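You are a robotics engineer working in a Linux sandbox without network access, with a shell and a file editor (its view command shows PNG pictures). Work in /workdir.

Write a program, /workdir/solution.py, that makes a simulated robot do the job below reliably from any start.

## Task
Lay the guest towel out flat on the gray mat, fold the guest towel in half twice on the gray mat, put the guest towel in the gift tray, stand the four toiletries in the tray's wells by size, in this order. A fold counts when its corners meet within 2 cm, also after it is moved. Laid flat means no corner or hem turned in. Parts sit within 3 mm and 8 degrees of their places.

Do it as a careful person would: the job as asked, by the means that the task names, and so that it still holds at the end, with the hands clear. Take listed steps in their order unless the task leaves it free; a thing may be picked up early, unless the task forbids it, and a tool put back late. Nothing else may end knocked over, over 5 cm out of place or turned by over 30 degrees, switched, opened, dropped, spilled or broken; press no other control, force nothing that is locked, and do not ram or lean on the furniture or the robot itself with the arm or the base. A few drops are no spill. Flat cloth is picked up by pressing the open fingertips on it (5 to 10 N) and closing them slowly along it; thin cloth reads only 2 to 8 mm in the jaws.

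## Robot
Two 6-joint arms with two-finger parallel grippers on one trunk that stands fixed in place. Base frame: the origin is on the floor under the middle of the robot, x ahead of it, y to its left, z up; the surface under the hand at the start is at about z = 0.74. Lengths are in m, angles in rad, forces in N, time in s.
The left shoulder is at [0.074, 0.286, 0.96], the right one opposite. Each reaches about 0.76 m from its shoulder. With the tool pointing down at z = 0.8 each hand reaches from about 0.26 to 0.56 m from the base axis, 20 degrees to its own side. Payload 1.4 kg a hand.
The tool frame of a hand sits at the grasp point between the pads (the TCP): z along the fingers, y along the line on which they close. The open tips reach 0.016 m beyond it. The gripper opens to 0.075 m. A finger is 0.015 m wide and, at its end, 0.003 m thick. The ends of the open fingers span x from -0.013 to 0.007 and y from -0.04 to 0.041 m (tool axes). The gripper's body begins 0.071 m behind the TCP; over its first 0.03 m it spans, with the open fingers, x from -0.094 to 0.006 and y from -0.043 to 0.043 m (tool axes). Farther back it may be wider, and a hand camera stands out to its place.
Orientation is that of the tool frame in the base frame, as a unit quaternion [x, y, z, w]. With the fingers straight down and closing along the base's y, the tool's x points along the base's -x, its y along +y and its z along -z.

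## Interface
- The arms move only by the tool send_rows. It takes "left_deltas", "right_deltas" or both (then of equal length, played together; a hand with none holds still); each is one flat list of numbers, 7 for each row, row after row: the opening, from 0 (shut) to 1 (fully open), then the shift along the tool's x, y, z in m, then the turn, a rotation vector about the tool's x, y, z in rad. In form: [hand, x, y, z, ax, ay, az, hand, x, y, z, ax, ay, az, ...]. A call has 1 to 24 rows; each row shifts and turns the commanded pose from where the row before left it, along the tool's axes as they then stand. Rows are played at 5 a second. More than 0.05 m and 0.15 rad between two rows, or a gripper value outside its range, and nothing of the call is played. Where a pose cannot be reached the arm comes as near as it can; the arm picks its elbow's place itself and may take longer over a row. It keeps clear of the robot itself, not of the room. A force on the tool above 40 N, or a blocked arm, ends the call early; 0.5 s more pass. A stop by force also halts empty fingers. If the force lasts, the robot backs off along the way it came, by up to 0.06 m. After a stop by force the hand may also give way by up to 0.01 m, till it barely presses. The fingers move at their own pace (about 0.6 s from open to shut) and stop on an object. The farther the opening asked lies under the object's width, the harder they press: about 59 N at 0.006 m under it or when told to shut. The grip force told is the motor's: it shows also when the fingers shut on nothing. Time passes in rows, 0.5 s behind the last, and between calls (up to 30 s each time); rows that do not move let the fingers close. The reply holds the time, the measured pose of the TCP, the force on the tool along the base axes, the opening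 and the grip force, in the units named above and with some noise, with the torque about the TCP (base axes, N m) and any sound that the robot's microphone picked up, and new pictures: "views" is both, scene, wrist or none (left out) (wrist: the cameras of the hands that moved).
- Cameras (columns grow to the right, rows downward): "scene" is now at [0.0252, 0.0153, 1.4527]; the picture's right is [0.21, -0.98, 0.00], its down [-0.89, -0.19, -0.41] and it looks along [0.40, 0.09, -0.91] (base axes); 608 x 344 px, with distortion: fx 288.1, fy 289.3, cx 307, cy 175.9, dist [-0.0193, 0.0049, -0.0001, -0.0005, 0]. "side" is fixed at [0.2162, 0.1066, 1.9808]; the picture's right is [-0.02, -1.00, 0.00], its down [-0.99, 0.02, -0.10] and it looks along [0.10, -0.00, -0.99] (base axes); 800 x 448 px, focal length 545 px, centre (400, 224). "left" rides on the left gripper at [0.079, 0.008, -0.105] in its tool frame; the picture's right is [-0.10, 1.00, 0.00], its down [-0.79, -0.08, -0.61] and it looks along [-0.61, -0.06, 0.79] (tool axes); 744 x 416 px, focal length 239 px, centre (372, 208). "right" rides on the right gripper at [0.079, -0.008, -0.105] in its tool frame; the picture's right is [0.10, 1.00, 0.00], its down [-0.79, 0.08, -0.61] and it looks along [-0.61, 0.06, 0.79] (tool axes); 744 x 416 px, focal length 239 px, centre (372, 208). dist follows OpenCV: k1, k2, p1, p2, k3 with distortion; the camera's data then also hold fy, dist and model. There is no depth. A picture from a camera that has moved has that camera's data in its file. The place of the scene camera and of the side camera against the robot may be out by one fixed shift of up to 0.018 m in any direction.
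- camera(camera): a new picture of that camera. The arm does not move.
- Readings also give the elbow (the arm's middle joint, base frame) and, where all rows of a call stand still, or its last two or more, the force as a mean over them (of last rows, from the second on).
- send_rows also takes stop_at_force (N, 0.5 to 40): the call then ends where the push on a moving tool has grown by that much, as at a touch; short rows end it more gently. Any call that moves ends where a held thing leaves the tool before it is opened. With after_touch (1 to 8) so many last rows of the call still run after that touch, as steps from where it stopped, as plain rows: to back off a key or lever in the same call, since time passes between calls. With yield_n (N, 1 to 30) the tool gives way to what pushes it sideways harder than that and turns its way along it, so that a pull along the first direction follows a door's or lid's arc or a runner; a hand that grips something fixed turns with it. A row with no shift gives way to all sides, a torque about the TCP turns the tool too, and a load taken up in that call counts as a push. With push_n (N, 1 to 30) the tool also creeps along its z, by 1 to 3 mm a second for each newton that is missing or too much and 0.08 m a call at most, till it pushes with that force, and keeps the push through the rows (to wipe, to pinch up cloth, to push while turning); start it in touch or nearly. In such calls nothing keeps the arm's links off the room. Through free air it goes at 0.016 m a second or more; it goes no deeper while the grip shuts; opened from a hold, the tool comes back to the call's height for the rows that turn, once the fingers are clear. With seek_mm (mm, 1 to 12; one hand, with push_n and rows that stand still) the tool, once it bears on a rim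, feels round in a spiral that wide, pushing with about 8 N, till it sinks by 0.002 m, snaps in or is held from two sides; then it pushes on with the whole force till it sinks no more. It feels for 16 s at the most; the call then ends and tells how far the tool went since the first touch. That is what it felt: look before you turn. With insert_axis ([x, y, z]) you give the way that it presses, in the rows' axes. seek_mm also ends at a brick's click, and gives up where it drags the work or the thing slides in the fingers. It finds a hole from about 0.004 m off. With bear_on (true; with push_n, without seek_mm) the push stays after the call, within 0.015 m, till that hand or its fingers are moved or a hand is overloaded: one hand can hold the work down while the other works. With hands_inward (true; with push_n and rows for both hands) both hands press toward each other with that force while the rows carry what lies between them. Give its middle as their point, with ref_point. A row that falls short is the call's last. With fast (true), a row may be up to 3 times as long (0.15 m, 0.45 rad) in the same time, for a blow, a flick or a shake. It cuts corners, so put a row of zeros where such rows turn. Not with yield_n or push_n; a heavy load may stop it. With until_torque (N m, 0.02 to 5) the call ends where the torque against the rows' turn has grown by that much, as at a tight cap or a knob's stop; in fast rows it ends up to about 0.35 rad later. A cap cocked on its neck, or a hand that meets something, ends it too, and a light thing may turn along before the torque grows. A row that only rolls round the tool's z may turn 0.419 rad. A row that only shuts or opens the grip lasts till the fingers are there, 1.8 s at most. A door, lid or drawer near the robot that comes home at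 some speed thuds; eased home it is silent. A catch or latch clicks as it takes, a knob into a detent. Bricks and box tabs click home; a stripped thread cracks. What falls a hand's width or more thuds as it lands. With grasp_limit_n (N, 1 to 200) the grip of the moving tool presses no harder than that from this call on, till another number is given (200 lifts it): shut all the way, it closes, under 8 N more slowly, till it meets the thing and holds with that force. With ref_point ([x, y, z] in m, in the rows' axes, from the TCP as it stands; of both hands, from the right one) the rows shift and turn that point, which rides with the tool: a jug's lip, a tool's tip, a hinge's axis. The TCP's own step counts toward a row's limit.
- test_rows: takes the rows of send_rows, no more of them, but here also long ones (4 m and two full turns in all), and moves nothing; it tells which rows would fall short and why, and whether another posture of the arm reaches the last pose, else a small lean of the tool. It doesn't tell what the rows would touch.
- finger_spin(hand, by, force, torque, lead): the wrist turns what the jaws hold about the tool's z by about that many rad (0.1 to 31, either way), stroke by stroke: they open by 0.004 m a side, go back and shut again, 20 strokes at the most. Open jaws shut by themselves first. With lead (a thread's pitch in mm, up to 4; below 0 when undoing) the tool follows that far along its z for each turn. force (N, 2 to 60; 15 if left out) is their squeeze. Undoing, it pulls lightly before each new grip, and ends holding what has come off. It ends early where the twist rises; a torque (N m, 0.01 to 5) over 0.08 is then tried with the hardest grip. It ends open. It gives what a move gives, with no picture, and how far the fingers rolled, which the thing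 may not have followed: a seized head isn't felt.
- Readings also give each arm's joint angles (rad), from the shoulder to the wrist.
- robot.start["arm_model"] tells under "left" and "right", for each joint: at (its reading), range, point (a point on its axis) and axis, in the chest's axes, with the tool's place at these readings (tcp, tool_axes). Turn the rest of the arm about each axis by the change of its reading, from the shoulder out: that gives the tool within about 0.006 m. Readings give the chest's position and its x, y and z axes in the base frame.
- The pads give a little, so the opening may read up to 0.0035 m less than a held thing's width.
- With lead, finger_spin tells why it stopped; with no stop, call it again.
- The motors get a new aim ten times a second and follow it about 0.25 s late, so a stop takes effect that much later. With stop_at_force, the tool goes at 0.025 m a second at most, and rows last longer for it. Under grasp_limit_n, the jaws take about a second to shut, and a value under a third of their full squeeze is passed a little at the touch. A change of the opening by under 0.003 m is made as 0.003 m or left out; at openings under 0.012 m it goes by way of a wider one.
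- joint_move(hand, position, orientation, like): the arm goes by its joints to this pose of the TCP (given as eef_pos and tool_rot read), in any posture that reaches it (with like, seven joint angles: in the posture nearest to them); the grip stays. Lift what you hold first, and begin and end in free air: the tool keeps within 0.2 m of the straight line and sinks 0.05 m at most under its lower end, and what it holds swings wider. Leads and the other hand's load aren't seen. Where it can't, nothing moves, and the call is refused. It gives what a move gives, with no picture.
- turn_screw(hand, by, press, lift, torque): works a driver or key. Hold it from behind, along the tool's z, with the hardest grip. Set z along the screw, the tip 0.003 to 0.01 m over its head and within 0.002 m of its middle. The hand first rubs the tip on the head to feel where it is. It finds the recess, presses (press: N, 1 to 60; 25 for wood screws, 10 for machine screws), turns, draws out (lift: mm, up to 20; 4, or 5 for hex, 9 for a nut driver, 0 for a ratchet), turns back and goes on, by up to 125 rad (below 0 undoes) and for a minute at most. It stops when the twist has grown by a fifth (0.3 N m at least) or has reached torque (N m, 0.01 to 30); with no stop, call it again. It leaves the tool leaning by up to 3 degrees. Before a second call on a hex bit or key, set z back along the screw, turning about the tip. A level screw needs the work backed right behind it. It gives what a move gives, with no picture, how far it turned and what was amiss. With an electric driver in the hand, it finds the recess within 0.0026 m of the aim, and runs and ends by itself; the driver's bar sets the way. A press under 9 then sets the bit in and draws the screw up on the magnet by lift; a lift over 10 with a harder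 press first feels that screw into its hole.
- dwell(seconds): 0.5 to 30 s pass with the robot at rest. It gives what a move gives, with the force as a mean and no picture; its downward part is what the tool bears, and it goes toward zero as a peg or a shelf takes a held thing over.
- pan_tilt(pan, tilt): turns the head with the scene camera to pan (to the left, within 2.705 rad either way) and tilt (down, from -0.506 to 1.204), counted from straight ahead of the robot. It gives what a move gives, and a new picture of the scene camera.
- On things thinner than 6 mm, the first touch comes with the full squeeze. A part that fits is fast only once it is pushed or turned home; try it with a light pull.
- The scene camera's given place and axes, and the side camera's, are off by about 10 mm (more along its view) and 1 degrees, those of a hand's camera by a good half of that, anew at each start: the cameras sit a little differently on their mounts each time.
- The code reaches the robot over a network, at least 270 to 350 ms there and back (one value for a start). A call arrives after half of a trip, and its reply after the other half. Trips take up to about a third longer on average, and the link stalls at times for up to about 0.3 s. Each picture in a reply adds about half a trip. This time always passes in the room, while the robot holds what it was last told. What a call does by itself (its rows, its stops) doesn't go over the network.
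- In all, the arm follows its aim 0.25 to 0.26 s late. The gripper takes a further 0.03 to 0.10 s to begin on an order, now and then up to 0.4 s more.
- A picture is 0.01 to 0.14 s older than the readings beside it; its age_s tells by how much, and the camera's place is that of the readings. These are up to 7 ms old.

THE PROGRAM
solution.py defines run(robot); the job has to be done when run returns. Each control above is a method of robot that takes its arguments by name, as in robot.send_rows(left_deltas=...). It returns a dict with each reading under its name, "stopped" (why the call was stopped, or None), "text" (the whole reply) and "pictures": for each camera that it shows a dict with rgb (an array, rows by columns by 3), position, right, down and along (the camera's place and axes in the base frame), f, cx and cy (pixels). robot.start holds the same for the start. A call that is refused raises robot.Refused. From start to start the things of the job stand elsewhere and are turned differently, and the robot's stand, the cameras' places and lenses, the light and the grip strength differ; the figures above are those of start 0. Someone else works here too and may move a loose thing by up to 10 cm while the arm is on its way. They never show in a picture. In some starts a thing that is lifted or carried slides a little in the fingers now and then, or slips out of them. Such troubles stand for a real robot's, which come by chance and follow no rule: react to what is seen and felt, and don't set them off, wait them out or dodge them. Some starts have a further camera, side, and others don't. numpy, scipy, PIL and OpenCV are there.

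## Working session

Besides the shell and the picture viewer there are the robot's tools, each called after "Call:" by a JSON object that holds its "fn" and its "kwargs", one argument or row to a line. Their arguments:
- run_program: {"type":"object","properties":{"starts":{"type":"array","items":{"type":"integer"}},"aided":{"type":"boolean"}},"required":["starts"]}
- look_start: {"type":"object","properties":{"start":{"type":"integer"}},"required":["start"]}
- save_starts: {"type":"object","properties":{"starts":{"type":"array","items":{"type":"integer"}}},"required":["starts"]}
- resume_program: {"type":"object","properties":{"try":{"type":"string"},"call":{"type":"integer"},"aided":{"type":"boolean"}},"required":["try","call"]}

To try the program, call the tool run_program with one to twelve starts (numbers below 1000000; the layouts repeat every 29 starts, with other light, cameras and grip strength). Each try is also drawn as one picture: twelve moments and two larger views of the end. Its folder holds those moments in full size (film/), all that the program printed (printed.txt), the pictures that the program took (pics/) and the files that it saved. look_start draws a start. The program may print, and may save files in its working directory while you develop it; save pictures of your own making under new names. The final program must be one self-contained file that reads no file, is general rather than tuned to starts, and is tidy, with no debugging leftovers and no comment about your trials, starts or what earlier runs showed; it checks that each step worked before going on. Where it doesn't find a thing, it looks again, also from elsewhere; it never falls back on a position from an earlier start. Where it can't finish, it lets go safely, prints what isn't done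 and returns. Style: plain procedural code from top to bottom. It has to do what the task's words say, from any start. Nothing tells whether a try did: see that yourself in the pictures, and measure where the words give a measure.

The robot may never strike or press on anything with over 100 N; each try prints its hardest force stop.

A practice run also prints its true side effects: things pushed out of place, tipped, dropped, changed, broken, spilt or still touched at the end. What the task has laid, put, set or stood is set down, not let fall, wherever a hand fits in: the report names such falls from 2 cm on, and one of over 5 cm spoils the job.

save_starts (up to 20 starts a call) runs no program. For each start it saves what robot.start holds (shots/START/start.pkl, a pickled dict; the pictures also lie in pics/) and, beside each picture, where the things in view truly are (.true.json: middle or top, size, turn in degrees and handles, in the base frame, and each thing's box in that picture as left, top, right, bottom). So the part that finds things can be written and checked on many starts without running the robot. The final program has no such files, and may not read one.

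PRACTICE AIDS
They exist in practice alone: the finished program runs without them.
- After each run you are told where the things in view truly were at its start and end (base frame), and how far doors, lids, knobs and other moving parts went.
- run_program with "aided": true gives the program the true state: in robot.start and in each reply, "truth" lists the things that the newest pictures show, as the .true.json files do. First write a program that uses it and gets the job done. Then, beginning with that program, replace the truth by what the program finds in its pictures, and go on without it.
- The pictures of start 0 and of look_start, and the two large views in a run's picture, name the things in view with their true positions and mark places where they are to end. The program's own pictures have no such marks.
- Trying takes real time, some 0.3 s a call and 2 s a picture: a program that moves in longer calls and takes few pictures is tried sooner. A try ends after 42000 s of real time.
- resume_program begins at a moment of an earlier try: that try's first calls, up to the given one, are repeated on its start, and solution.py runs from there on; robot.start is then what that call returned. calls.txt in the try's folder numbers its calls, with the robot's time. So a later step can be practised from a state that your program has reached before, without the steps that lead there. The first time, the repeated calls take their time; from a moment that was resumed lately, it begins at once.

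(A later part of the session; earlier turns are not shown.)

```bash
cd /workdir && wc -l src/*.py && cat src/h_cloth.py
```

```text
   139 src/a_base.py
   116 src/b_move.py
   229 src/c_see.py
   147 src/d_survey.py
    76 src/dev.py
    86 src/e_tray.py
   155 src/f_hand.py
   126 src/g_towel.py
   445 src/h_cloth.py
   223 src/i_fold.py
   139 src/j_things.py
   340 src/k_wells.py
    16 src/l_main.py
    80 src/x10.py
    23 src/x11.py
    65 src/x12.py
    52 src/x13.py
    49 src/x14.py
    58 src/x15.py
   107 src/x2.py
    63 src/x3.py
    69 src/x4.py
    21 src/x5.py
    33 src/x6.py
    37 src/x7.py
    13 src/x8.py
    25 src/x9.py
    25 src/xp.py
  2957 total

# ---------------------------------------------------------------- gripping cloth

DEPTH, INSET, LAYER = 0.026, 0.02, 0.0036
TURNS = np.stack(np.meshgrid(np.linspace(-1, 1, 9), np.arange(-18, 19) * 0.05, [0, 0.2, 0.45]), -1).reshape(-1, 3)


def clamp(edge_at, inward, side, depth=DEPTH, layers=1, play=0.3, floor=MAT_TOP):
    """A grip on an edge: one fingertip pins the cloth, on this side of the yaw, and the other scoops the edge up."""
    rise = LAYER * layers
    return dict(spot=edge_at + inward * depth, inward=inward, side=side, depth=depth, layers=layers, rise=rise, floor=floor,
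                yaw=heading(inward) - side * np.pi / 2, tilt=0.0, play=play, kind="clamp", jaw=min(depth + 0.01 + 0.6 * rise, JAW))


def landing(edge_at, inward, side, depth=DEPTH, layers=1, floor=MAT_TOP, play=0.3):
    """A grip as it sets its edge down: only the pinning fingertip touches."""
    return {**clamp(edge_at, inward, side, depth, layers, play, floor), "kind": "landing"}


def clamp_pose(grip, jaw, yaw, tilt, lean):
    """The fingertips' middle and the hand's angles when a grip has closed to this opening."""
    cant = np.arcsin(grip["rise"] / max(jaw, 0.008 + 1.1 * grip["rise"]))
    cant = (-0.12 if grip["kind"] == "landing" else cant) - lean
    place = grip["spot"] - grip["side"] * left_of(ray(yaw)) * jaw * np.cos(cant)[..., None] / 2
    height = grip["floor"] + grip["rise"] - jaw * np.sin(cant) / 2 + 0.005 * np.abs(np.sin(tilt))
    return at(place, height), np.stack([yaw, grip["side"] * cant, tilt], -1)


def clamp_step(grip, jaw, shift, rows=1):
    tip, angles = clamp_pose(grip, max(jaw, 0.004 + grip["rise"]), *grip["turn"])
    return tip_step(tip + shift, grip_axes(angles), jaw, rows)


def fit_turn(hand, grip):
    """Choose the yaw, tilt and lean that reach and room allow for a grip; returns their cost."""
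    def lack_of(turns):
        lack = 0.0
        for jaw in (grip["jaw"], 0.004 + grip["rise"]):
            tip, angles = clamp_pose(grip, jaw, *turns.T)
            axes = grip_axes(angles)
            pressed = tip - axes[..., 2] * TIP - UP * 0.006
            lack = lack + shortfall(hand, tip, axes, jaw) + np.maximum(0.5 - reach_margin(hand, pressed, axes) / 0.09, 0)
        return lack
    allowed = ((TURNS[:, 2] == 0) | (grip["kind"] == "landing")) & (np.abs(TURNS[:, 1]) < (0.31 if grip["layers"] > 2 else 1))
    changes = TURNS[allowed] * [grip["play"], 1, 1] - [0, grip["tilt"], 0]
    options = changes + [grip["yaw"], grip["tilt"], 0]
    grip["turn"], cost = cheapest(options, length(changes * [2, 1, 0.8]), lack_of)
    return cost


def holding(hand, least=0.0008):
    return state["jaw"][hand] == 0 and grip_width(hand) > least


def press(hand, force, rows):
    """Let the fingertips sink till they bear on what is under them."""
    down = {"insert_axis": (-state["aim"][hand][1][2]).tolist()} if abs(aimed_angles(hand)[2]) > 0.15 else {}
    move({hand: [step(rows=rows)]}, push_n=force, **down)


def slide(hand, spot, shift, spin=0.0):
    """Press on the cloth with the open fingertips and push it along the mat, turning it about them."""
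    park([other for other in HANDS if other != hand])
    angles = np.array([(bearing(hand, spot) + bearing(hand, spot + shift) - spin) / 2, 0.0, 0.0])
    angles = eased(hand, at(spot, CLOTH_TOP), angles, JAW)[0]
    if travel({hand: (at(spot, 0.8), angles)}, JAW):
        press(hand, 6.5, 20)
        move({hand: [tip_step(aimed_tip(hand) + at(shift, 0.0), grip_axes(angles + [spin, 0, 0])), step(rows=2)]}, 0.012, push_n=6.5)
        move({hand: [step(state["aim"][hand][0] + UP * z, rows=2) for z in (0.02, 0.07)]})


def take(grips, rim, squeeze=200):
    """Grip the cloth where it lies as the rim tells, with a second try; returns whether the hands hold it."""
    park([h for h in HANDS if h not in grips and not holding(h)])
    for least in (0.0022, 0.0012):
        if max(fit_turn(h, grip) for h, grip in grips.items()) > 14:
            return False
        poses = {h: clamp_pose(grip, grip["jaw"], *grip["turn"]) for h, grip in grips.items()}
        if not travel({h: (tip + UP * 0.06, angles) for h, (tip, angles) in poses.items()}, JAW, "wrist"):
            return False
        shifts, over, closing = {}, {}, {}
        for hand, grip in grips.items():
            stack = grip["floor"] + grip["rise"] - ground(grip["spot"])
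            shifts[hand] = drift(seen(hand), rim, grip["spot"], 0.06 + 4 * stack, grip["floor"] + grip["rise"])
            log("drift", hand, shifts[hand], grip["turn"], grip["spot"])
            if shifts[hand] is None:
                return False
            over[hand] = clamp_step(grip, grip["jaw"], at(shifts[hand], 0.007 + 0.65 * stack), 3)
        if not move({h: [leg] for h, leg in over.items()}):
            return False
        settle({h: leg[:2] for h, leg in over.items()}, 0.002, 2)
        for hand, grip in grips.items():
            press(hand, 6.5, 8 + int((grip["floor"] + grip["rise"] - ground(grip["spot"])) / 0.004))
            tip, angles = poses[hand]
            log("down", hand, fingertip(hand) - tip - at(shifts[hand], 0.0), grip_angles(measured(hand)[1]), state["reply"][hand + "_ft_force"])
            sunk = aimed_tip(hand) - tip + at(-0.008 * ray(angles[0]) * np.sin(angles[2]), 0.001 - 0.002 * ramp(length(tip[:2] - arm_base(hand)), 0.22, 0.32))
            closing[hand] = [clamp_step(grip, jaw, sunk) for jaw in np.arange(grip["jaw"], 0.0085 + grip["rise"], -0.004)]
            closing[hand] += [clamp_step(grip, 0.0, sunk + UP * 0.0003 * k) for k in range(4)]
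        move({h: legs[:-4] for h, legs in closing.items()}, grasp_limit_n=200)
        move({h: legs[-4:] for h, legs in closing.items()}, views=DEV_VIEWS, grasp_limit_n=squeeze)
        for hand, grip in grips.items():
            if state["jaw"][hand] > 0 or state["reply"][hand + "_finger_force"] < min(25, 0.6 * squeeze):
                move({hand: [step(jaw=0.0), step(rows=2)]})
                log("squeeze", state["reply"][hand + "_finger_force"])
            log("closed", hand, fingertip(hand) - clamp_pose(grip, 0.004 + grip["rise"], *grip["turn"])[0] - at(shifts[hand], 0.0), grip_width(hand), state["reply"][hand + "_ft_force"])
            if holding(hand, least):
                grip["spot"] = grip["spot"] + shifts[hand]
            else:
                move({hand: [step(jaw=grip["jaw"], rows=4)]})
        grips = {h: grip for h, grip in grips.items() if not holding(h)}
        if not grips:
            return True
    return False


def carry(tracks, speed=0.035, views=None):
    """Lead gripping hands along their tracks (fingertip place and wished angles); returns whether they still hold."""
    paths, before = {h: [] for h in tracks}, {h: (aimed_tip(h), aimed_angles(h)) for h in tracks}
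    for stops in zip(*tracks.values()):
        after = {h: (tip, unwound(h, tip, wish)) for h, (tip, wish) in zip(tracks, stops)}
        count = 1 + int(max(length(after[h][0] - before[h][0]) for h in tracks) / (2.01 * speed + 0.02))
        for hand in tracks:
            paths[hand] += [air_step(hand, *(a + (b - a) * k / count for a, b in zip(before[hand], after[hand])))
                            for k in range(1, count + 1)]
        before = after
    return move(paths, speed, views) and all(holding(h) for h in tracks)


def hover(grip, back, height, cant):
    """A track's stop over a grip's place, so far toward the cloth's body, with the fingers leaning that way."""
    yaw, tilt, lean = grip["turn"]
    return at(grip["spot"] + grip["inward"] * back, grip["floor"] + height), (yaw, grip["side"] * (cant - 1.5 * lean), tilt)


def laying(grip, hang, drag):
    """The track that brushes hanging cloth down, so that it lies flat behind its edge when that has come to a grip's place."""
    stops = [(hang + drag + 0.01, hang + 0.04, 0.15), (hang + drag - 0.025, hang, 0.25),
             (hang + drag - 0.08, hang - 0.045, 0.3), (0.025, 0.028 + grip["rise"], 0.3)]
    return [hover(grip, *stop) for stop in stops]


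def steady_tilt(hand, grip, track_of):
    """Give a grip the tilt that also serves the track that goes with it; returns what the two cost."""
    fit_turn(hand, grip)
    grip["tilt"] = grip["turn"][1]
    for tip, (yaw, cant, _) in track_of(grip):
        grip["tilt"] = eased(hand, tip, (yaw, cant, grip["tilt"]), 0.008)[0][2]
    cost = fit_turn(hand, grip)
    return cost + 0.5 * abs(grip["turn"][1]) + max(eased(hand, tip, wish, 0.008)[1] for tip, wish in track_of(grip))


def poise(grips, height=0.012):
    """Bring the held edges to rest so high over their places, in the posture in which they are set down."""
    over = {h: clamp_step(grip, 0.0, UP * height, 2) for h, grip in grips.items()}
    move({h: [leg] for h, leg in over.items()})
    settle({h: leg[:2] for h, leg in over.items()})


def set_down(grips, height=0.012, brush=0.0):
    """From their poise: pin the held edges, let them unroll, brush over them so far, and lift the hands off."""
    paths = {}
    for hand, grip in grips.items():
        (aim_p, aim_R), (p, R, _, _) = state["aim"][hand], clamp_step(grip, 0.0, UP * height)
        log("set", hand, measured(hand)[0] - p, grip["spot"], grip["turn"])
        off, twist = aim_p - p - UP * 0.002, aim_R @ R.T
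        legs = [clamp_step(grip, 0.0, off, 4)]
        legs += [clamp_step(grip, jaw, off) for jaw in np.linspace(0.008 + grip["rise"], grip["jaw"], 8)]
        legs += [clamp_step(grip, grip["jaw"], off + UP * z, 2) for z in (0.0, 0.015)]
        tip, angles = clamp_pose(grip, grip["jaw"], *grip["turn"])
        tip = tip + off - at(grip["inward"] * brush, 0.0)
        paths[hand] = [step(p, twist @ R, jaw, rows) for p, R, jaw, rows in legs]
        paths[hand] += [air_step(hand, tip + UP * z, angles, grip["jaw"], rows) for z, rows in ((0.015, 1 + int(brush / 0.01)), (0.03, 2), (0.07, 2))]
    if state.get("fine"):
        move({h: path[:10] for h, path in paths.items()}, views=DEV_VIEWS); tw("opened")
        paths = {h: path[10:] for h, path in paths.items()}
    move(paths)


def slip_out(hand, end, drop, slope, jaw):
    """Lower the slanted fingers so far, raise the upper one, and draw them out from under the edge that they hold."""
    p, R = state["aim"][hand]
    log("slip", fingertip(hand) - at(end["spot"], end["floor"]), grip_angles(measured(hand)[1]), grip_width(hand))
    loose = p - UP * drop + R[:, 1] * np.sign(R[2, 1]) * (jaw - grip_width(hand)) / 2
    move({hand: [step(p - UP * drop, rows=3), step(loose, jaw=jaw, rows=3), step(rows=2)]}, views=DEV_VIEWS)
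    tw("opened")
    p = loose + at(-end["inward"], slope) * (end["depth"] + 0.015)
    move({hand: [step(p, rows=7), air_step(hand, p + R[:, 2] * TIP + UP * 0.05, aimed_angles(hand) * [1, 0.5, 1])]})


def pat(hand, spot, yaw, top):
    """Press the cloth down around a spot with the fingertips."""
    if travel({hand: (at(spot, top + 0.025), (bearing(hand, spot) + wrap(yaw - bearing(hand, spot), np.pi), 0, 0))}, 0.028):
        press(hand, 6.5, 16)
        move({hand: [step(state["aim"][hand][0] + UP * z, rows=2) for z in (0.02, 0.07)]})


def open_hands(hands):
    for hand in hands:
        if state["jaw"][hand] == 0:
            move({hand: [air_step(hand, aimed_tip(hand) + UP * z, aimed_angles(hand), 0.04, 3) for z in (0.0, 0.06)]})


def let_go():
    """Trail whatever cloth the hands hold down onto the mat, and open them."""
    held = [h for h in HANDS if holding(h) and aimed_tip(h)[2] > 0.82]
    open_hands([h for h in HANDS if h not in held])
    if held:
        park([h for h in HANDS if h not in held])
        first = {"left": 0.15 if len(held) > 1 else -0.03, "right": -0.15 if len(held) > 1 else -0.08}
        carry({h: [(at(from_frame(stop, state["place"]), z), aimed_angles(h) * [1, 0, 0])
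                   for stop, z in (([0.14, first[h]], 0.95), ([0.02, SIDE[h] * 0.15], 0.77))] for h in held})
        open_hands(held)


# ---------------------------------------------------------------- laying the towel flat

def room_around(points):
    """How far these places on the mat are from all that stands on it."""
    return np.min([box_distance(in_frame(points, pose), half) - rounding for pose, half, rounding, _ in state["solids"].values()], 0)


def hem_clamp(place, hand):
    return clamp(from_frame([0.0, SIDE[hand] * (LONG / 2 - INSET)], place), ray(place[2]), -1)


def work_place():
    """Where the flat towel lies best for both hands: the middle of its near hem, and the heading across it."""
    mat, options = state["mat"], []
    near = max(0.014 - MAT[0], 0.255 - mat[0])
    for v in np.arange(-0.15, MAT[1] - LONG / 2 - 0.02, 0.01):
        place = np.append(from_frame([near, v], mat), mat[2])
        room = room_around(from_frame(box_points([0, -LONG / 2, 0], [SHORT, LONG / 2, 0], (9, 9, 1))[:, :2], place)).min()
        if room > 0.025 and len(options) < 8:
            far = turned_over(hem_clamp(place, "right"), from_frame([SHORT / 2 + 0.022, -LONG / 2], place), -left_of(ray(mat[2])), INSET + 0.01, DEPTH)
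            cost = fit_turn("right", hem_clamp(place, "right")) + fit_turn("right", far)
            cost += fit_turn("left", clamp(from_frame([0.09, -LONG / 2], place), left_of(ray(mat[2])), 1, 0.035, 2, 0.15))
            options.append((cost - 8 * min(room, 0.045) + 2 * v, place))
    log("place", [(round(float(c), 2), round(float(p[1]), 3)) for c, p in options])
    return min(options, key=lambda option: option[0])[1] if options else None


def corner_clamp(tip, onward, side, inset=INSET):
    """A grip on the hem that runs on from a tip, or on the one that runs back from it."""
    along = tip["on"] if onward else tip["back"]
    grip = clamp(tip["at"] + along * inset, left_of(along) * (1 if onward else -1), side, play=0.45)
    return {**grip, "inset": inset, "corner": tip["at"], "onward": onward}


def free_corner(rim, shown):
    """A grip for the left hand on what looks most like a free corner."""
    options = []
    for tip in tips(rim, shown):
        for side in (1, -1):
            grip = corner_clamp(tip, False, side)
            looks = 0.8 * abs(tip["angle"] - 1.57) - 8 * length(tip["at"] - rim.mean(0)) + 3 * tip["at"][0]
            options.append((looks + 0.3 * fit_turn("left", grip) + 0.3 * (side > 0), grip))
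    cost, grip = min(options, key=lambda option: option[0], default=(np.inf, None))
    return grip if cost < 1.5 else None


def anchor_for(middle):
    """Where a swung corner is best put down: well away from the heap, on its near right, and handy for the right hand."""
    place = state["place"]
    spots = from_frame(plan_grid(0.015, (0.0, -LONG / 2 - 0.06), (0.11, 0.0)).reshape(-1, 2), place)
    far, room = length(spots - middle), room_around(spots)
    cost = 6 * np.abs(spots[:, 0] - middle[0] + 0.09) + 30 * np.maximum(0.295 - far, 0) + 1.5 * np.maximum(far - 0.32, 0)
    cost += 15 * np.maximum(0.045 - room, 0) + 10 * (room < 0.025) + 6 * np.maximum(length(spots - arm_base("right")) - 0.54, 0)
    best = np.argsort(cost)[:8]
    cost = cost[best] + [0.6 * fit_turn("right", clamp(spot + [0.0, INSET], ray(place[2]), -1)) for spot in spots[best]]
    return np.append(spots[best[cost.argmin()]], place[2] + 0.2)


def swing(grip, middle, low):
    """Open the heap by the held corner, which ends within the right hand's reach; returns where, or None.

    Low, the corner peels the heap open over its far side; otherwise the towel is hung up and trailed out."""
    top = from_frame([0.13, LONG / 2 + 0.05], state["place"])
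    anchor = anchor_for(middle if low else top)
    end = landing(from_frame([INSET, 0.0], anchor), left_of(ray(anchor[2])), -grip["side"], play=0.9)
    log("anchor", anchor, anchor[:2] - middle, fit_turn("left", end), end["turn"])
    start, first = aimed_tip("left")[:2], aimed_angles("left") * [1, 0, 0]
    last = unwound("left", end["spot"], [end["turn"][0], 0, 0])
    if low:
        out, over = middle[0] + 0.09, min(anchor[1], middle[1] - 0.28)
        stops = [((start + [out, start[1] - 0.03]) / 2, 0.075, 0.2), ([out, start[1] - 0.04], 0.1, 0.4),
                 ([out - 0.01, (start[1] + over) / 2 - 0.03], 0.1, 0.6), ([out - 0.04, over], 0.1, 0.8),
                 (from_frame([0.05, -0.005], anchor), 0.08, 1.0)]
    else:
        stops = [((start + top) / 2, 0.2, 0.3), (top, 0.32, 1.0)]
        stops += [(top + (end["spot"] - top) * run, z, 1.0) for run, z in ((0.05, 0.31), (0.2, 0.26), (0.5, 0.16), (0.8, 0.07))]
    track = [(at(xy, CLOTH_TOP + z), first + (last - first) * turned) for xy, z, turned in [(start, 0.035, 0.0)] + stops]
    if not carry({"left": track + [hover(end, 0.01, 0.025, 0.2)]}, 0.03):
        return None
    move({"left": [clamp_step(end, 0.0, UP * 0.012, 3)]})
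    set_down({"left": end})
    return anchor[:2]


def hem_pairs(rim, shown, corner):
    """Pairs of the rim's tips, in the rim's order, each with a doubt that they end a long hem.

    Where a corner is known to lie, its hems may still be gathered into pleats."""
    found, pairs = tips(rim, shown), []

    def run(a, b):
        return (b["index"] - a["index"]) % len(rim) * 0.002

    def short_hem(a, b):
        square = max(a["angle"], b["angle"]) < 1.95
        return square and 0.2 < length(b["at"] - a["at"]) < SHORT + 0.01 and 0.225 < run(a, b) < SHORT + 0.028 and bow(rim, a["at"], b["at"]) < 0.03
    for a in found:
        for b in found:
            chord = b["at"] - a["at"]
            known = corner is not None and min(length(tip["at"] - corner) for tip in (a, b)) < 0.07
            if 0.13 < length(chord) < LONG + 0.07 and run(a, b) < 0.5 and (known or not short_hem(a, b)):
                beside = any(short_hem(c, a) or short_hem(b, c) for c in found)
                doubt = 4 * sum(max(tip["angle"] - 1.85, 0) for tip in (a, b)) - 0.7 * beside + (-0.5 if known else 0.9 * (corner is not None))
                doubt += (3 if known else 6 if beside else 20) * max(0.3 - run(a, b), 0)
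                doubt += 12 * max(run(a, b) - 0.41, 0) + 15 * max(length(chord) - LONG, 0)
                doubt += 4 * (1 - max(a["on"] @ unit(chord), -b["back"] @ unit(chord)))
                doubt += sum(4 * max(2.1 - c["angle"], 0) for c in found if 0 < run(a, c) < run(a, b))
                bulge = ((a["at"] - np.roll(rim, -a["index"], 0)[:int(run(a, b) / 0.002)]) @ left_of(unit(chord))).max()
                pairs.append((doubt + 25 * max(bulge - 0.05, 0), a, b))
    return pairs


def long_hem(rim, shown, corner, far_doubt):
    """Grips for both hands on what looks like the corners of a long hem, or None."""
    pairs = [(doubt + far_doubt * (b["at"][1] > a["at"][1]), a, b) for doubt, a, b in hem_pairs(rim, shown, corner)]
    for doubt, a, b in sorted(pairs, key=lambda pair: pair[0])[:4]:
        near = b["at"][1] < a["at"][1]
        clean = bow(rim, a["at"], b["at"]) < 0.025 and length(a["at"] - b["at"]) > LONG - 0.04
        grips = {}
        for hand, tip in (("right", b if near else a), ("left", a if near else b)):
            inset = 0.045 if clean and (tip["angle"] < 1.62 or hand == "right") else INSET
            grips[hand] = corner_clamp(tip, tip is a, -1 if near else 1, inset)
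        cost = sum(fit_turn(h, grip) for h, grip in grips.items())
        log("pair", true_pair(a["at"], b["at"]), round(doubt, 2), round(cost, 2), length(a["at"] - b["at"]), [g["inset"] for g in grips.values()], a["angle"], b["angle"])
        if doubt < 1.5 and cost < 10:
            return grips
    return None


def take_anew(hand, grips):
    """Find a corner that has shifted in the hand's own picture, and grip it there."""
    grip = grips[hand]
    if not travel({hand: (at(grip["spot"], 0.82), grip["turn"] * [1, 0, 0] + [0, 0, grip["turn"][1]])}, JAW, "wrist"):
        return False
    rim, shown = outline(seen(hand), grip["corner"], 0.11, 0.002)
    near = [] if rim is None else [tip for tip in tips(rim, shown) if length(tip["at"] - grip["corner"]) < 0.06]
    log("anew", hand, len(near))
    if near:
        grips[hand] = corner_clamp(min(near, key=lambda tip: tip["angle"]), grip["onward"], grip["side"], grip["inset"])
    return bool(near) and take({hand: grips[hand]}, rim)


def take_both(grips, rim):
    """Grip a hem with both hands; where its ends lie close, the left one first draws its end out of the right one's way."""
    def taken(hands):
        return take({h: grips[h] for h in hands}, rim) or all(holding(h) or take_anew(h, grips) for h in hands)
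    apart = grips["left"]["spot"] - grips["right"]["spot"]
    if length(apart) > 0.25:
        return taken(HANDS)
    if not taken(["left"]):
        return False
    tip, angles = aimed_tip("left"), aimed_angles("left") * [1, 0, 1]
    aside = tip[:2] + unit(unit(apart) + [0, 1]) * (0.27 - length(apart))
    return carry({"left": [(tip + UP * 0.025, angles), (at(aside, 0.79), angles)]}, 0.03) and taken(["right"])


def spread(held):
    """With a long hem in both hands: hang the towel, draw the hem taut, and lay the towel down toward the robot."""
    place, hang, lifts = state["place"], SHORT - DEPTH, {}
    sideways = {h: SIDE[h] * (LONG / 2 - grip["inset"] - 0.001) for h, grip in held.items()}
    for hand, grip in held.items():
        start, first = aimed_tip(hand), aimed_angles(hand) * [1, 0, 1]
        top, wish = from_frame([0.1, sideways[hand] - SIDE[hand] * 0.018], place), np.array([place[2] + np.pi / 2, 0, first[2]])
        lifts[hand] = [(at(start[:2] + (top - start[:2]) * run - grip["inward"] * back, max(MAT_TOP + z, start[2])), first + (wish - first) * run)
                       for run, back, z in ((0.0, 0.01, 0.025), (0.4, 0.035, 0.07), (0.8, 0.02, 0.18), (1, 0.0, 0.29), (1, 0.0, 0.29))]
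    if not carry(lifts, 0.035, DEV_SCENE):
        return False
    for slack in (0.018, 0.009, 0.0):
        if slack < 0.018:
            move({h: [air_step(h, at(from_frame([0.1, sideways[h] - SIDE[h] * slack], place), lift[-1][0][2]), lift[-1][1], rows=2), step()]
                  for h, lift in lifts.items()})
        lacking = sideways["left"] - sideways["right"] - 2 * slack - length(fingertip("left") - fingertip("right"))
        log("stretch", slack, lacking)
        if lacking > 0.014:
            sideways = {h: sideways[h] - SIDE[h] * (slack + lacking / 2 - 0.003) for h in HANDS}
            break
    tw("hung1")
    grips = {h: landing(from_frame([0.0, sideways[h]], place), ray(place[2]), -1) for h in HANDS}
    for drag in (0.05, 0.035, 0.02, 0.005):
        costs = [steady_tilt(h, grip, lambda grip: laying(grip, hang, drag)) for h, grip in grips.items()]
        if max(costs) < 10:
            break
    log("spread", lacking, drag, costs, [g["turn"] for g in grips.values()])
    tracks = {h: laying(grip, hang, drag) for h, grip in grips.items()}
    if not carry({h: track[:1] * 4 + track[1:] for h, track in tracks.items()}, 0.028):
        return False
    poise(grips)
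    set_down(grips)
    return True


def lay_flat():
    """Open the towel out until it lies flat; returns its rim, or None."""
    spreads, swings, corner = 0, 0, None
    for attempt in range(20):
        park(HANDS)
        rim, shown = towel_outline()
        if rim is None:
            continue
        tw("look")
        uneven, opened = unevenness(rim, shown, np.array([SHORT, LONG])), area(rim) / (LONG * SHORT)
        log("uneven", uneven, opened)
        if uneven.max() < 1:
            return rim
        if dev_late(): return None
        middle = rim.mean(0)
        anchor = anchor_for(middle)[:2]
        crowded = max(0.3 - length(anchor - middle), 0) + max(0.055 - room_around(anchor), 0)
        log("crowded", crowded)
        if attempt == 0 and crowded > 0.02:
            slide("left", middle, ray(state["place"][2] + np.pi / 2) * min(crowded + 0.01, 0.09))
            continue
        promising = opened > 0.68 + 0.04 * spreads or corner is not None
        grips = long_hem(rim, shown, corner, 1.5 if swings == 1 and not spreads else 0.5) if promising and spreads < 4 else None
        if grips:
            done = take_both(grips, rim) and spread(grips)
            spreads, corner = spreads + 1, None if done or spreads else corner
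            if not done and holding("left") and not holding("right") and aimed_tip("left")[2] > 0.82:
                log("LOST")
                open_hands(["right"])
                park(["right"])
                corner, spreads = swing(grips["left"], middle, False), 0
        else:
            grip = free_corner(rim, shown)
            corner = swing(grip, middle, not swings) if grip and take({"left": grip}, rim) else None
            done = corner is not None
            spreads, swings = 0, swings + done
        if not done:
            log("MISS")
            let_go()
    return None
```

```bash
cd /workdir && cat src/i_fold.py && cat src/x15.py
```

```text
# ---------------------------------------------------------------- folding

POISE = 0.028


def laid_on(corner, target, inward, outward, side, inset, flap, layers, floor):
    """A grip as it lays its corner on a target near the corner below; so much cloth unrolls from the fingers."""
    end = landing(target - outward * inset, inward, side, flap, layers, floor)
    return {**end, "corner": corner, "outward": outward}


def turned_over(grip, corner, outward, inset, flap):
    """The grip as it lays its edge, turned over, on a corner that lies below."""
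    end = laid_on(corner, corner, -grip["inward"], outward, -grip["side"], inset, flap, grip["layers"], MAT_TOP + grip["rise"])
    return {**end, "tilt": grip["tilt"], "jaw": grip["jaw"] + 0.015}


def follow_edge(hand, end):
    """Shift an edge's place with the hem below it, as the slanted hand's camera has just seen that."""
    corner = edge_near(seen(hand), end["corner"], -end["inward"], end["outward"], MAT_TOP + 0.003)
    log("edge", end["corner"], corner, fingertip(hand))
    tw("hover")
    if corner is not None:
        end.update(spot=end["spot"] + corner - end["corner"], corner=corner)


def follow_corners(ends, limit):
    """Shift the edges' places with the corners below them, as the hand cameras have just seen these."""
    for hand, end in ends.items():
        level = end["floor"] + 0.5 * (end["floor"] - ground(end["spot"])) - 0.002
        corner = corner_near(seen(hand), end["corner"], -end["inward"], end["outward"], level)
        log("far", hand, end["corner"], corner, (fingertip(hand)[:2] - (end["corner"] if corner is None else corner)) @ end["inward"], fingertip(hand)[2] - MAT_TOP)
        if corner is not None and length(corner - end["corner"]) < limit:
            end.update(spot=end["spot"] + corner - end["corner"], corner=corner)
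    tw("hover")


def lay_on(ends, stops, brush, first=0.05, rounds=3):
    """Line the held edges up with the corners below while the layers still slide on each other, then set them straight down."""
    follow_corners(ends, first)
    for hand, end in ends.items():
        fit_turn(hand, end)
    for stop in stops:
        if not carry({h: [hover(end, *stop)] * 3 for h, end in ends.items()}, 0.015, "wrist"):
            return False
        follow_corners(ends, 0.018)
    move({h: [clamp_step(end, 0.0, UP * POISE, 3)] for h, end in ends.items()})
    for k in range(rounds):
        goals = {h: clamp_step(end, 0.0, UP * POISE)[:2] for h, end in ends.items()}
        off = {h: goal for h, goal in goals.items() if not k or length(goal[0] - measured(h)[0]) > 0.003}
        if not off or not correct(off, "wrist"):
            break
        follow_corners({h: ends[h] for h in off}, 0.018)
    set_down(ends, POISE, brush)
    return True


def first_fold(rim):
    """Lift the near hem, which draws the far one within reach, and lay it on that."""
    near_left, near_right, far_right, far_left = corners_of(rim)
    along = unit(near_left - near_right)
    ahead, grips, ends = -left_of(along), {}, {}

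    def track_of(grip):
        return [hover(grip, *stop) for stop in ((0.0, 0.03, 0.3), (-0.02, 0.15, 0.2), (0.0, 0.11, 0.0), (0.04, 0.075, -0.3))]
    for hand, corner in (("right", near_right), ("left", near_left)):
        grips[hand] = clamp(corner - SIDE[hand] * along * V["inset"], ahead, -1, play=0.15)
        steady_tilt(hand, grips[hand], track_of)
    if not take(grips, rim) or not carry({h: track_of(grip) + track_of(grip)[-1:] for h, grip in grips.items()}, 0.025, "wrist"):
        return False
    for hand, grip in grips.items():
        outward = SIDE[hand] * along
        ends[hand] = turned_over(grip, grip["spot"] + ahead * 0.135 + outward * V["inset"], outward, V["inset"] - 0.003 - SIDE[hand] * V["pre"][hand], V["flap1"][hand])
    return lay_on(ends, ((0.034, 0.042, 0.3), (0.006, 0.058, 0.1)), 0.035)


def slant_for(hand, end, height, slope, most, jaw):
    """The largest cant with which a hand can set an edge down and slip out from under it."""
    cants = np.arange(most, 0.25, -0.05)
    tip, (yaw, _, tilt) = hover(end, 0.0, height, 0.0)
    axes = grip_axes(np.column_stack([np.full(len(cants), yaw), end["side"] * cants, np.full(len(cants), tilt)]))
    lack = sum(shortfall(hand, tip + at(-end["inward"], slope) * out, axes, jaw) for out in (0.0, 0.5 * end["depth"], end["depth"] + 0.015))
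    return cants[lack.argmin()]


def second_fold(rim):
    """Lay the strip's left end on its right one. The fingers roll over with it, so that its two layers stay together."""
    _, near_moves, moves, stays = corners_of(rim)[[1, 0, 3, 2]]
    along = unit(stays - moves)
    grip = clamp(moves + unit(near_moves - moves) * V["from2"], along, -1, V["depth2"], 2, play=0.15)
    flap = V["depth2"] - 0.01
    radius, high = (length(stays - moves) - grip["depth"] - flap) / 2, LONG / 2 - grip["depth"] + V["high2"]

    def track_of(grip):
        arc = ((0.7, 0.4), (1.1, 0.2), (1.5, 0.0), (1.85, -0.2), (2.15, -0.35))
        return [hover(grip, 0.012, 0.035, 0.5)] + [hover(grip, radius * (1 - np.cos(a)), high * np.sin(a), cant) for a, cant in arc]
    log("fold2", steady_tilt("left", grip, track_of))
    track = track_of(grip)
    if not take({"left": grip}, rim, V["squeeze"]) or not carry({"left": track + track[-1:]}, 0.025, "wrist"):
        return False
    end = turned_over(grip, stays, left_of(along), V["from2"] - 0.003 - V["across2"], flap)
    follow_corners({"left": end}, 0.08)
    end["turn"] = np.array([grip["turn"][0], grip["turn"][1], 0.0])
    cant = slant_for("left", end, 0.016, 0.15, V["cant2"], V["jaw2"])
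    if not carry({"left": [hover(end, 0.025, 0.075, 0.45)] * 2}, 0.015, "wrist"):
        return False
    follow_corners({"left": end}, 0.03)
    if not carry({"left": [hover(end, 0.004, 0.045, cant)] * 2}, 0.015, "wrist"):
        return False
    follow_edge("left", end)
    cant = slant_for("left", end, 0.016, 0.15, cant, V["jaw2"])
    move({"left": [air_step("left", *hover(end, 0.0, 0.027, cant), rows=3)]})
    for k in range(3):
        goal = air_step("left", *hover(end, 0.0, 0.027, cant))[:2]
        if k and length(goal[0] - measured("left")[0]) < 0.003 or not correct({"left": goal}, "wrist"):
            break
        follow_edge("left", end)
    tw("held2")
    slip_out("left", end, 0.011, 0.15, V["jaw2"])
    return True


def packet_grip(make, pose, half, side, **rest):
    """A grip on the folded towel's open end; its frame's x runs to that end, and the corners lie to the left."""
    askew, inset, depth = V["how"][:3]
    grip = make(from_frame(half - [0, inset], pose), -ray(pose[2] + askew), side, depth, 4, play=0.1, **rest)
    if grip["kind"] == "clamp" and grip["floor"] > MAT_TOP:
        grip["jaw"] = depth + 0.008
    return {**grip, "pose": pose, "hang": (2 * half - [0, inset]) @ ray(askew) - depth - 0.01}


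def laying_packet(end):
    track = laying(end, end["hang"], V["drag"])
    if end.get("cant"):
        track = track[:2] + [hover(end, end["hang"] + V["drag"] - 0.08, end["hang"] - 0.05, 0.7 * end["cant"]), hover(end, 0.0, 0.03, end["cant"])]
    return track


def strain(hand, grip):
    """What a grip on all layers costs a hand: it holds them best upright, within easy reach."""
    out = grip["spot"] - arm_base(hand)
    return fit_turn(hand, grip) + 3 * abs(grip["turn"][1]) + 3 * max(length(out) - 0.42, 0) + 0.1 * abs(wrap(grip["yaw"] - heading(out)))


def plan_carry(pose, half, goals, floor):
    """The cheapest way to take the folded towel from a pose to one of the goals: its cost, the hand, and the two grips."""
    plans = []
    for hand in V["hands"]:
        for side in (1, -1):
            grip = packet_grip(clamp, pose, half, side, floor=ground(pose[:2]))
            cost = strain(hand, grip)
            for goal in goals if cost < 10 else []:
                end = packet_grip(landing, goal, half, side, floor=floor)
                plans.append((cost + steady_tilt(hand, end, laying_packet) + strain(hand, end), hand, grip, end))
    return min(plans, key=lambda plan: plan[0], default=(np.inf, None, None, None))


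def tray_poses(half):
    """The two ways in which the folded towel can lie in the tray's compartment, with the spare length at its open end."""
    lies = state["tray"][2] + np.array([0.5, -0.5]) * np.pi
    return [np.append(from_frame(COMPARTMENT, state["tray"]) - ray(lie) * np.clip(0.107 - half[0], 0, 0.015), lie) for lie in lies]


def handy_pose(pose, half):
    """A pose on the mat to which the folded towel can be carried, and from which it goes best into the tray."""
    options = []
    for hand in HANDS:
        for side in (1, -1):
            ends = [packet_grip(landing, goal, half, side, floor=FLOOR) for goal in tray_poses(half)]
            options.append((min(strain(hand, end) for end in ends), hand, side))
    _, hand, side = min(options)
    log("tray hands", options)
    options = []
    for turned in V["way"] * np.array([0.5, 0.65, 0.8, 0.95]) * np.pi:
        for spot in plan_grid(0.04, (0.09, -0.14), (0.18, 0.15)).reshape(-1, 2):
            goal = np.append(from_frame(spot, state["place"]), state["place"][2] + turned)
            corners = from_frame(box_points([*-half, 0], [*half, 0], (5, 5, 1))[:, :2], goal)
            if room_around(corners).min() > 0.035 and box_distance(in_frame(corners, state["mat"]), MAT).max() < -0.01:
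                grip = packet_grip(clamp, goal, half, side)
                stretch = max(length(grip["spot"] - arm_base(h)) for h in (hand, "left"))
                options.append((3 * max(stretch - 0.4, 0.33 - stretch, 0) + 0.1 * abs(wrap(goal[2] - pose[2])) + 0.5 * length(goal[:2] - pose[:2]), goal, grip))
    found = [(cost + strain(hand, grip), goal) for cost, goal, grip in sorted(options, key=lambda option: option[0])[:12]]
    log("handy", [(round(float(c), 2), g) for c, g in found[:4]])
    return min(found, key=lambda option: option[0], default=(0, pose))[1]


def carry_packet(rim, hand, grip, end):
    """Hang the folded towel up by all its layers at its open end, and lay it down as the end grip tells."""
    log("carry", hand, grip["side"], grip["turn"], end["turn"], end["pose"])
    if not take({hand: grip}, rim, V["squeeze"]):
        return False
    tw("nipped")
    if V["how"][3] == "slip":
        end["turn"][2] = 0.0
        end["cant"] = slant_for(hand, end, 0.022, 0.45, V["cant3"], V["jaw3"])
    track, hang = laying_packet(end), end["hang"]
    top, wish = track[0]
    passed = np.linspace(grip["spot"] + grip["inward"] * 0.8 * hang, top[:2], 20)
    under = [solid[3] for solid in state["solids"].values() if box_distance(in_frame(passed, solid[0]), solid[1]).min() < 0.13]
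    high = max(max(under + [MAT_TOP]) + hang + 0.04, top[2])
    lift = [hover(grip, *stop) for stop in ((0.005, 0.04, 0.6), (0.25 * hang, 0.7 * hang, 0.4), (0.7 * hang, hang + 0.02, 0.2), (0.8 * hang, high - grip["floor"], 0.0))]
    if not carry({hand: lift}, 0.03):
        return False
    first = aimed_angles(hand)
    places = sweep(hand, aimed_tip(hand), at(top, high), 4)
    if not carry({hand: [(place, first + (unwound(hand, top, wish) - first) * k / 4) for k, place in enumerate(places)]}, 0.04):
        return False
    if not carry({hand: track[:1] * 4}, 0.03, DEV_BOTH):
        return False
    tw("over4")
    if not carry({hand: track}, 0.022):
        return False
    if V["how"][3] == "slip":
        settle({hand: air_step(hand, *track[-1])[:2]}, 0.004, 1)
        slip_out(hand, end, 0.013, 0.45, V["jaw3"])
        return True
    end["kind"] = "clamp"
    move({hand: [clamp_step(end, 0.0, UP * 0.012, 3)]})
    settle({hand: clamp_step(end, 0.0, UP * 0.012)[:2]}, 0.003, 1)
    set_down({hand: end}, 0.012, V["brush3"])
    return True

DEV_VIEWS,DEV_SCENE,DEV_BOTH=None,None,'wrist'
def now(): return state['reply']['time_s']
def fake(): return 'fake' in os.getcwd()
def after(tag,z):
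    park(HANDS); rim,shown=towel_outline(z); return rim,tw(tag)
def look_packet(tag,heading_,order,tray=False):
    rim,c=after(tag,0.772 if tray else 0.757); pose,half=packet_pose(rim,heading_); log('packet',pose,half)
    return rim,pose,half,c[order][:,:2]
def peek_packet(pose,half,tray,hands=HANDS):
    e,h=ray(pose[2]),left_of(ray(pose[2])); z=(FLOOR if tray else MAT_TOP)+0.014; m=from_frame(half-0.01,pose); used=None
    for name,a,b,up in [('top',0.02,0.02,0.16),('diag',0.06,0.06,0.13)]:
        opts=[(peek_pose(k,at(m+e*a+h*b,z+up+more),at(m,z)),k,more) for k in hands for more in (0,0.03) if length(m-arm_base(k))<0.68 and used in (None,k)]
        (goal,cost),k,more=min(opts,key=lambda o:o[0][1]+20*o[2]+2*length(m-arm_base(o[1])))
        log('peek',name,k,more,round(cost,2),goal[1])
        if cost<3: used=k; travel({k:goal},JAW,'wrist'); tw(name+'4')
def span(c): return length(c[:,None]-c).max()
HOWS=[(0.0,0.027,0.05,'slip'),(0.6,0.005,0.062,'pin'),(0.0,0.045,0.05,'slip'),(0.0,0.027,0.05,'pin'),(0.6,0.005,0.062,'slip'),(0.3,0.015,0.062,'slip')]
def run(robot):
    global V,DEV_VIEWS
    n=startno(); robot=Spy(robot); begin(robot); v=n//29%12; state['late']=620
    V=dict(way=-1,cant2=0.9,pre=dict(left=0.0,right=0.0),squeeze=12,from2=0.027,cant3=0.75,jaw2=0.022,jaw3=0.036,hands=['left'],
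           inset=0.02,flap1=dict(left=0.040,right=0.039),across2=-0.003,drag=0.01,brush3=0.0,end=700)
    if fake(): survey(); truth_solids()
    else: log('survey',look_around(),state.get('mat'),state.get('tray'),true_thing('gift tray'),state['solids'].get('board'),true_thing('black prep board'))
    state['place']=work_place(); log('place',state['place']); k=v
    for cycle in range(3):
        V.update(depth2=(0.035,0.05,0.05)[(v+cycle)%3],high2=(-0.025,0.005)[(v//3+cycle)%2]); log(V)
        state['fine']=False; DEV_VIEWS=None; state['robot'].robot_reset=True
        if now()>V['end']-170: return
        rim=lay_flat()
        if rim is None: return
        log('FLAT'); DEV_VIEWS='wrist'
        if not first_fold(rim): log('MISS'); let_go(); continue
        rim,c=after('fold1',0.749); y=np.argsort(c[:,1]); R=y[:2][np.argsort(c[y[:2],2])]; L=y[2:][np.argsort(c[y[2:],2])]; order=[L[0],L[1],R[1],R[0]][::-1]
        if fake(): order=[3,3,2,2]
        if not second_fold(rim): log('MISS'); let_go(); continue
        state['expect']=None; state['fine']=True
        rim,pose,half,c=look_packet('fold2',-np.pi/2,order); peek_packet(pose,half,False,['left'])
        for op in range(5):
            if now()>V['end'] and not fake() or span(c)>0.05 and not fake(): break
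            V['how']=HOWS[k%6]; k+=1; log('how',V['how'])
            goal=np.append(from_frame([0.115,0.02],state['place']),state['place'][2]-np.pi/2-0.25-0.8*V['how'][0])
            cost,hand,grip,end=plan_carry(pose,half,[goal],MAT_TOP); log('op mat',cost)
            if cost>1.5:
                state['expect']=goal; log('op slide',goal)
                slide('left',pose[:2],goal[:2]-pose[:2],wrap(goal[2]-pose[2]))
                rim,pose,half,c=look_packet('after slide',goal[2],order); log('lies',pose-goal)
                cost,hand,grip,end=plan_carry(pose,half,[goal],MAT_TOP); log('op mat',cost)
            if cost>12: break
            if not carry_packet(rim,hand,grip,end): log('MISS'); let_go(); end=grip
            state['expect']=end['pose']
            rim,pose,half,c=look_packet('after mat',end['pose'][2],order); log('lies',in_frame(pose,end['pose']),wrap(pose[2]-end['pose'][2]))
            if span(c)>0.06 and not fake(): break
            pat('left',from_frame(half-[0.032,0.034],pose),pose[2],0.775)
            peek_packet(pose,half,False,['left'])
            rim,pose,half,c=look_packet('after pat',pose[2],order)
        if fake(): return
```

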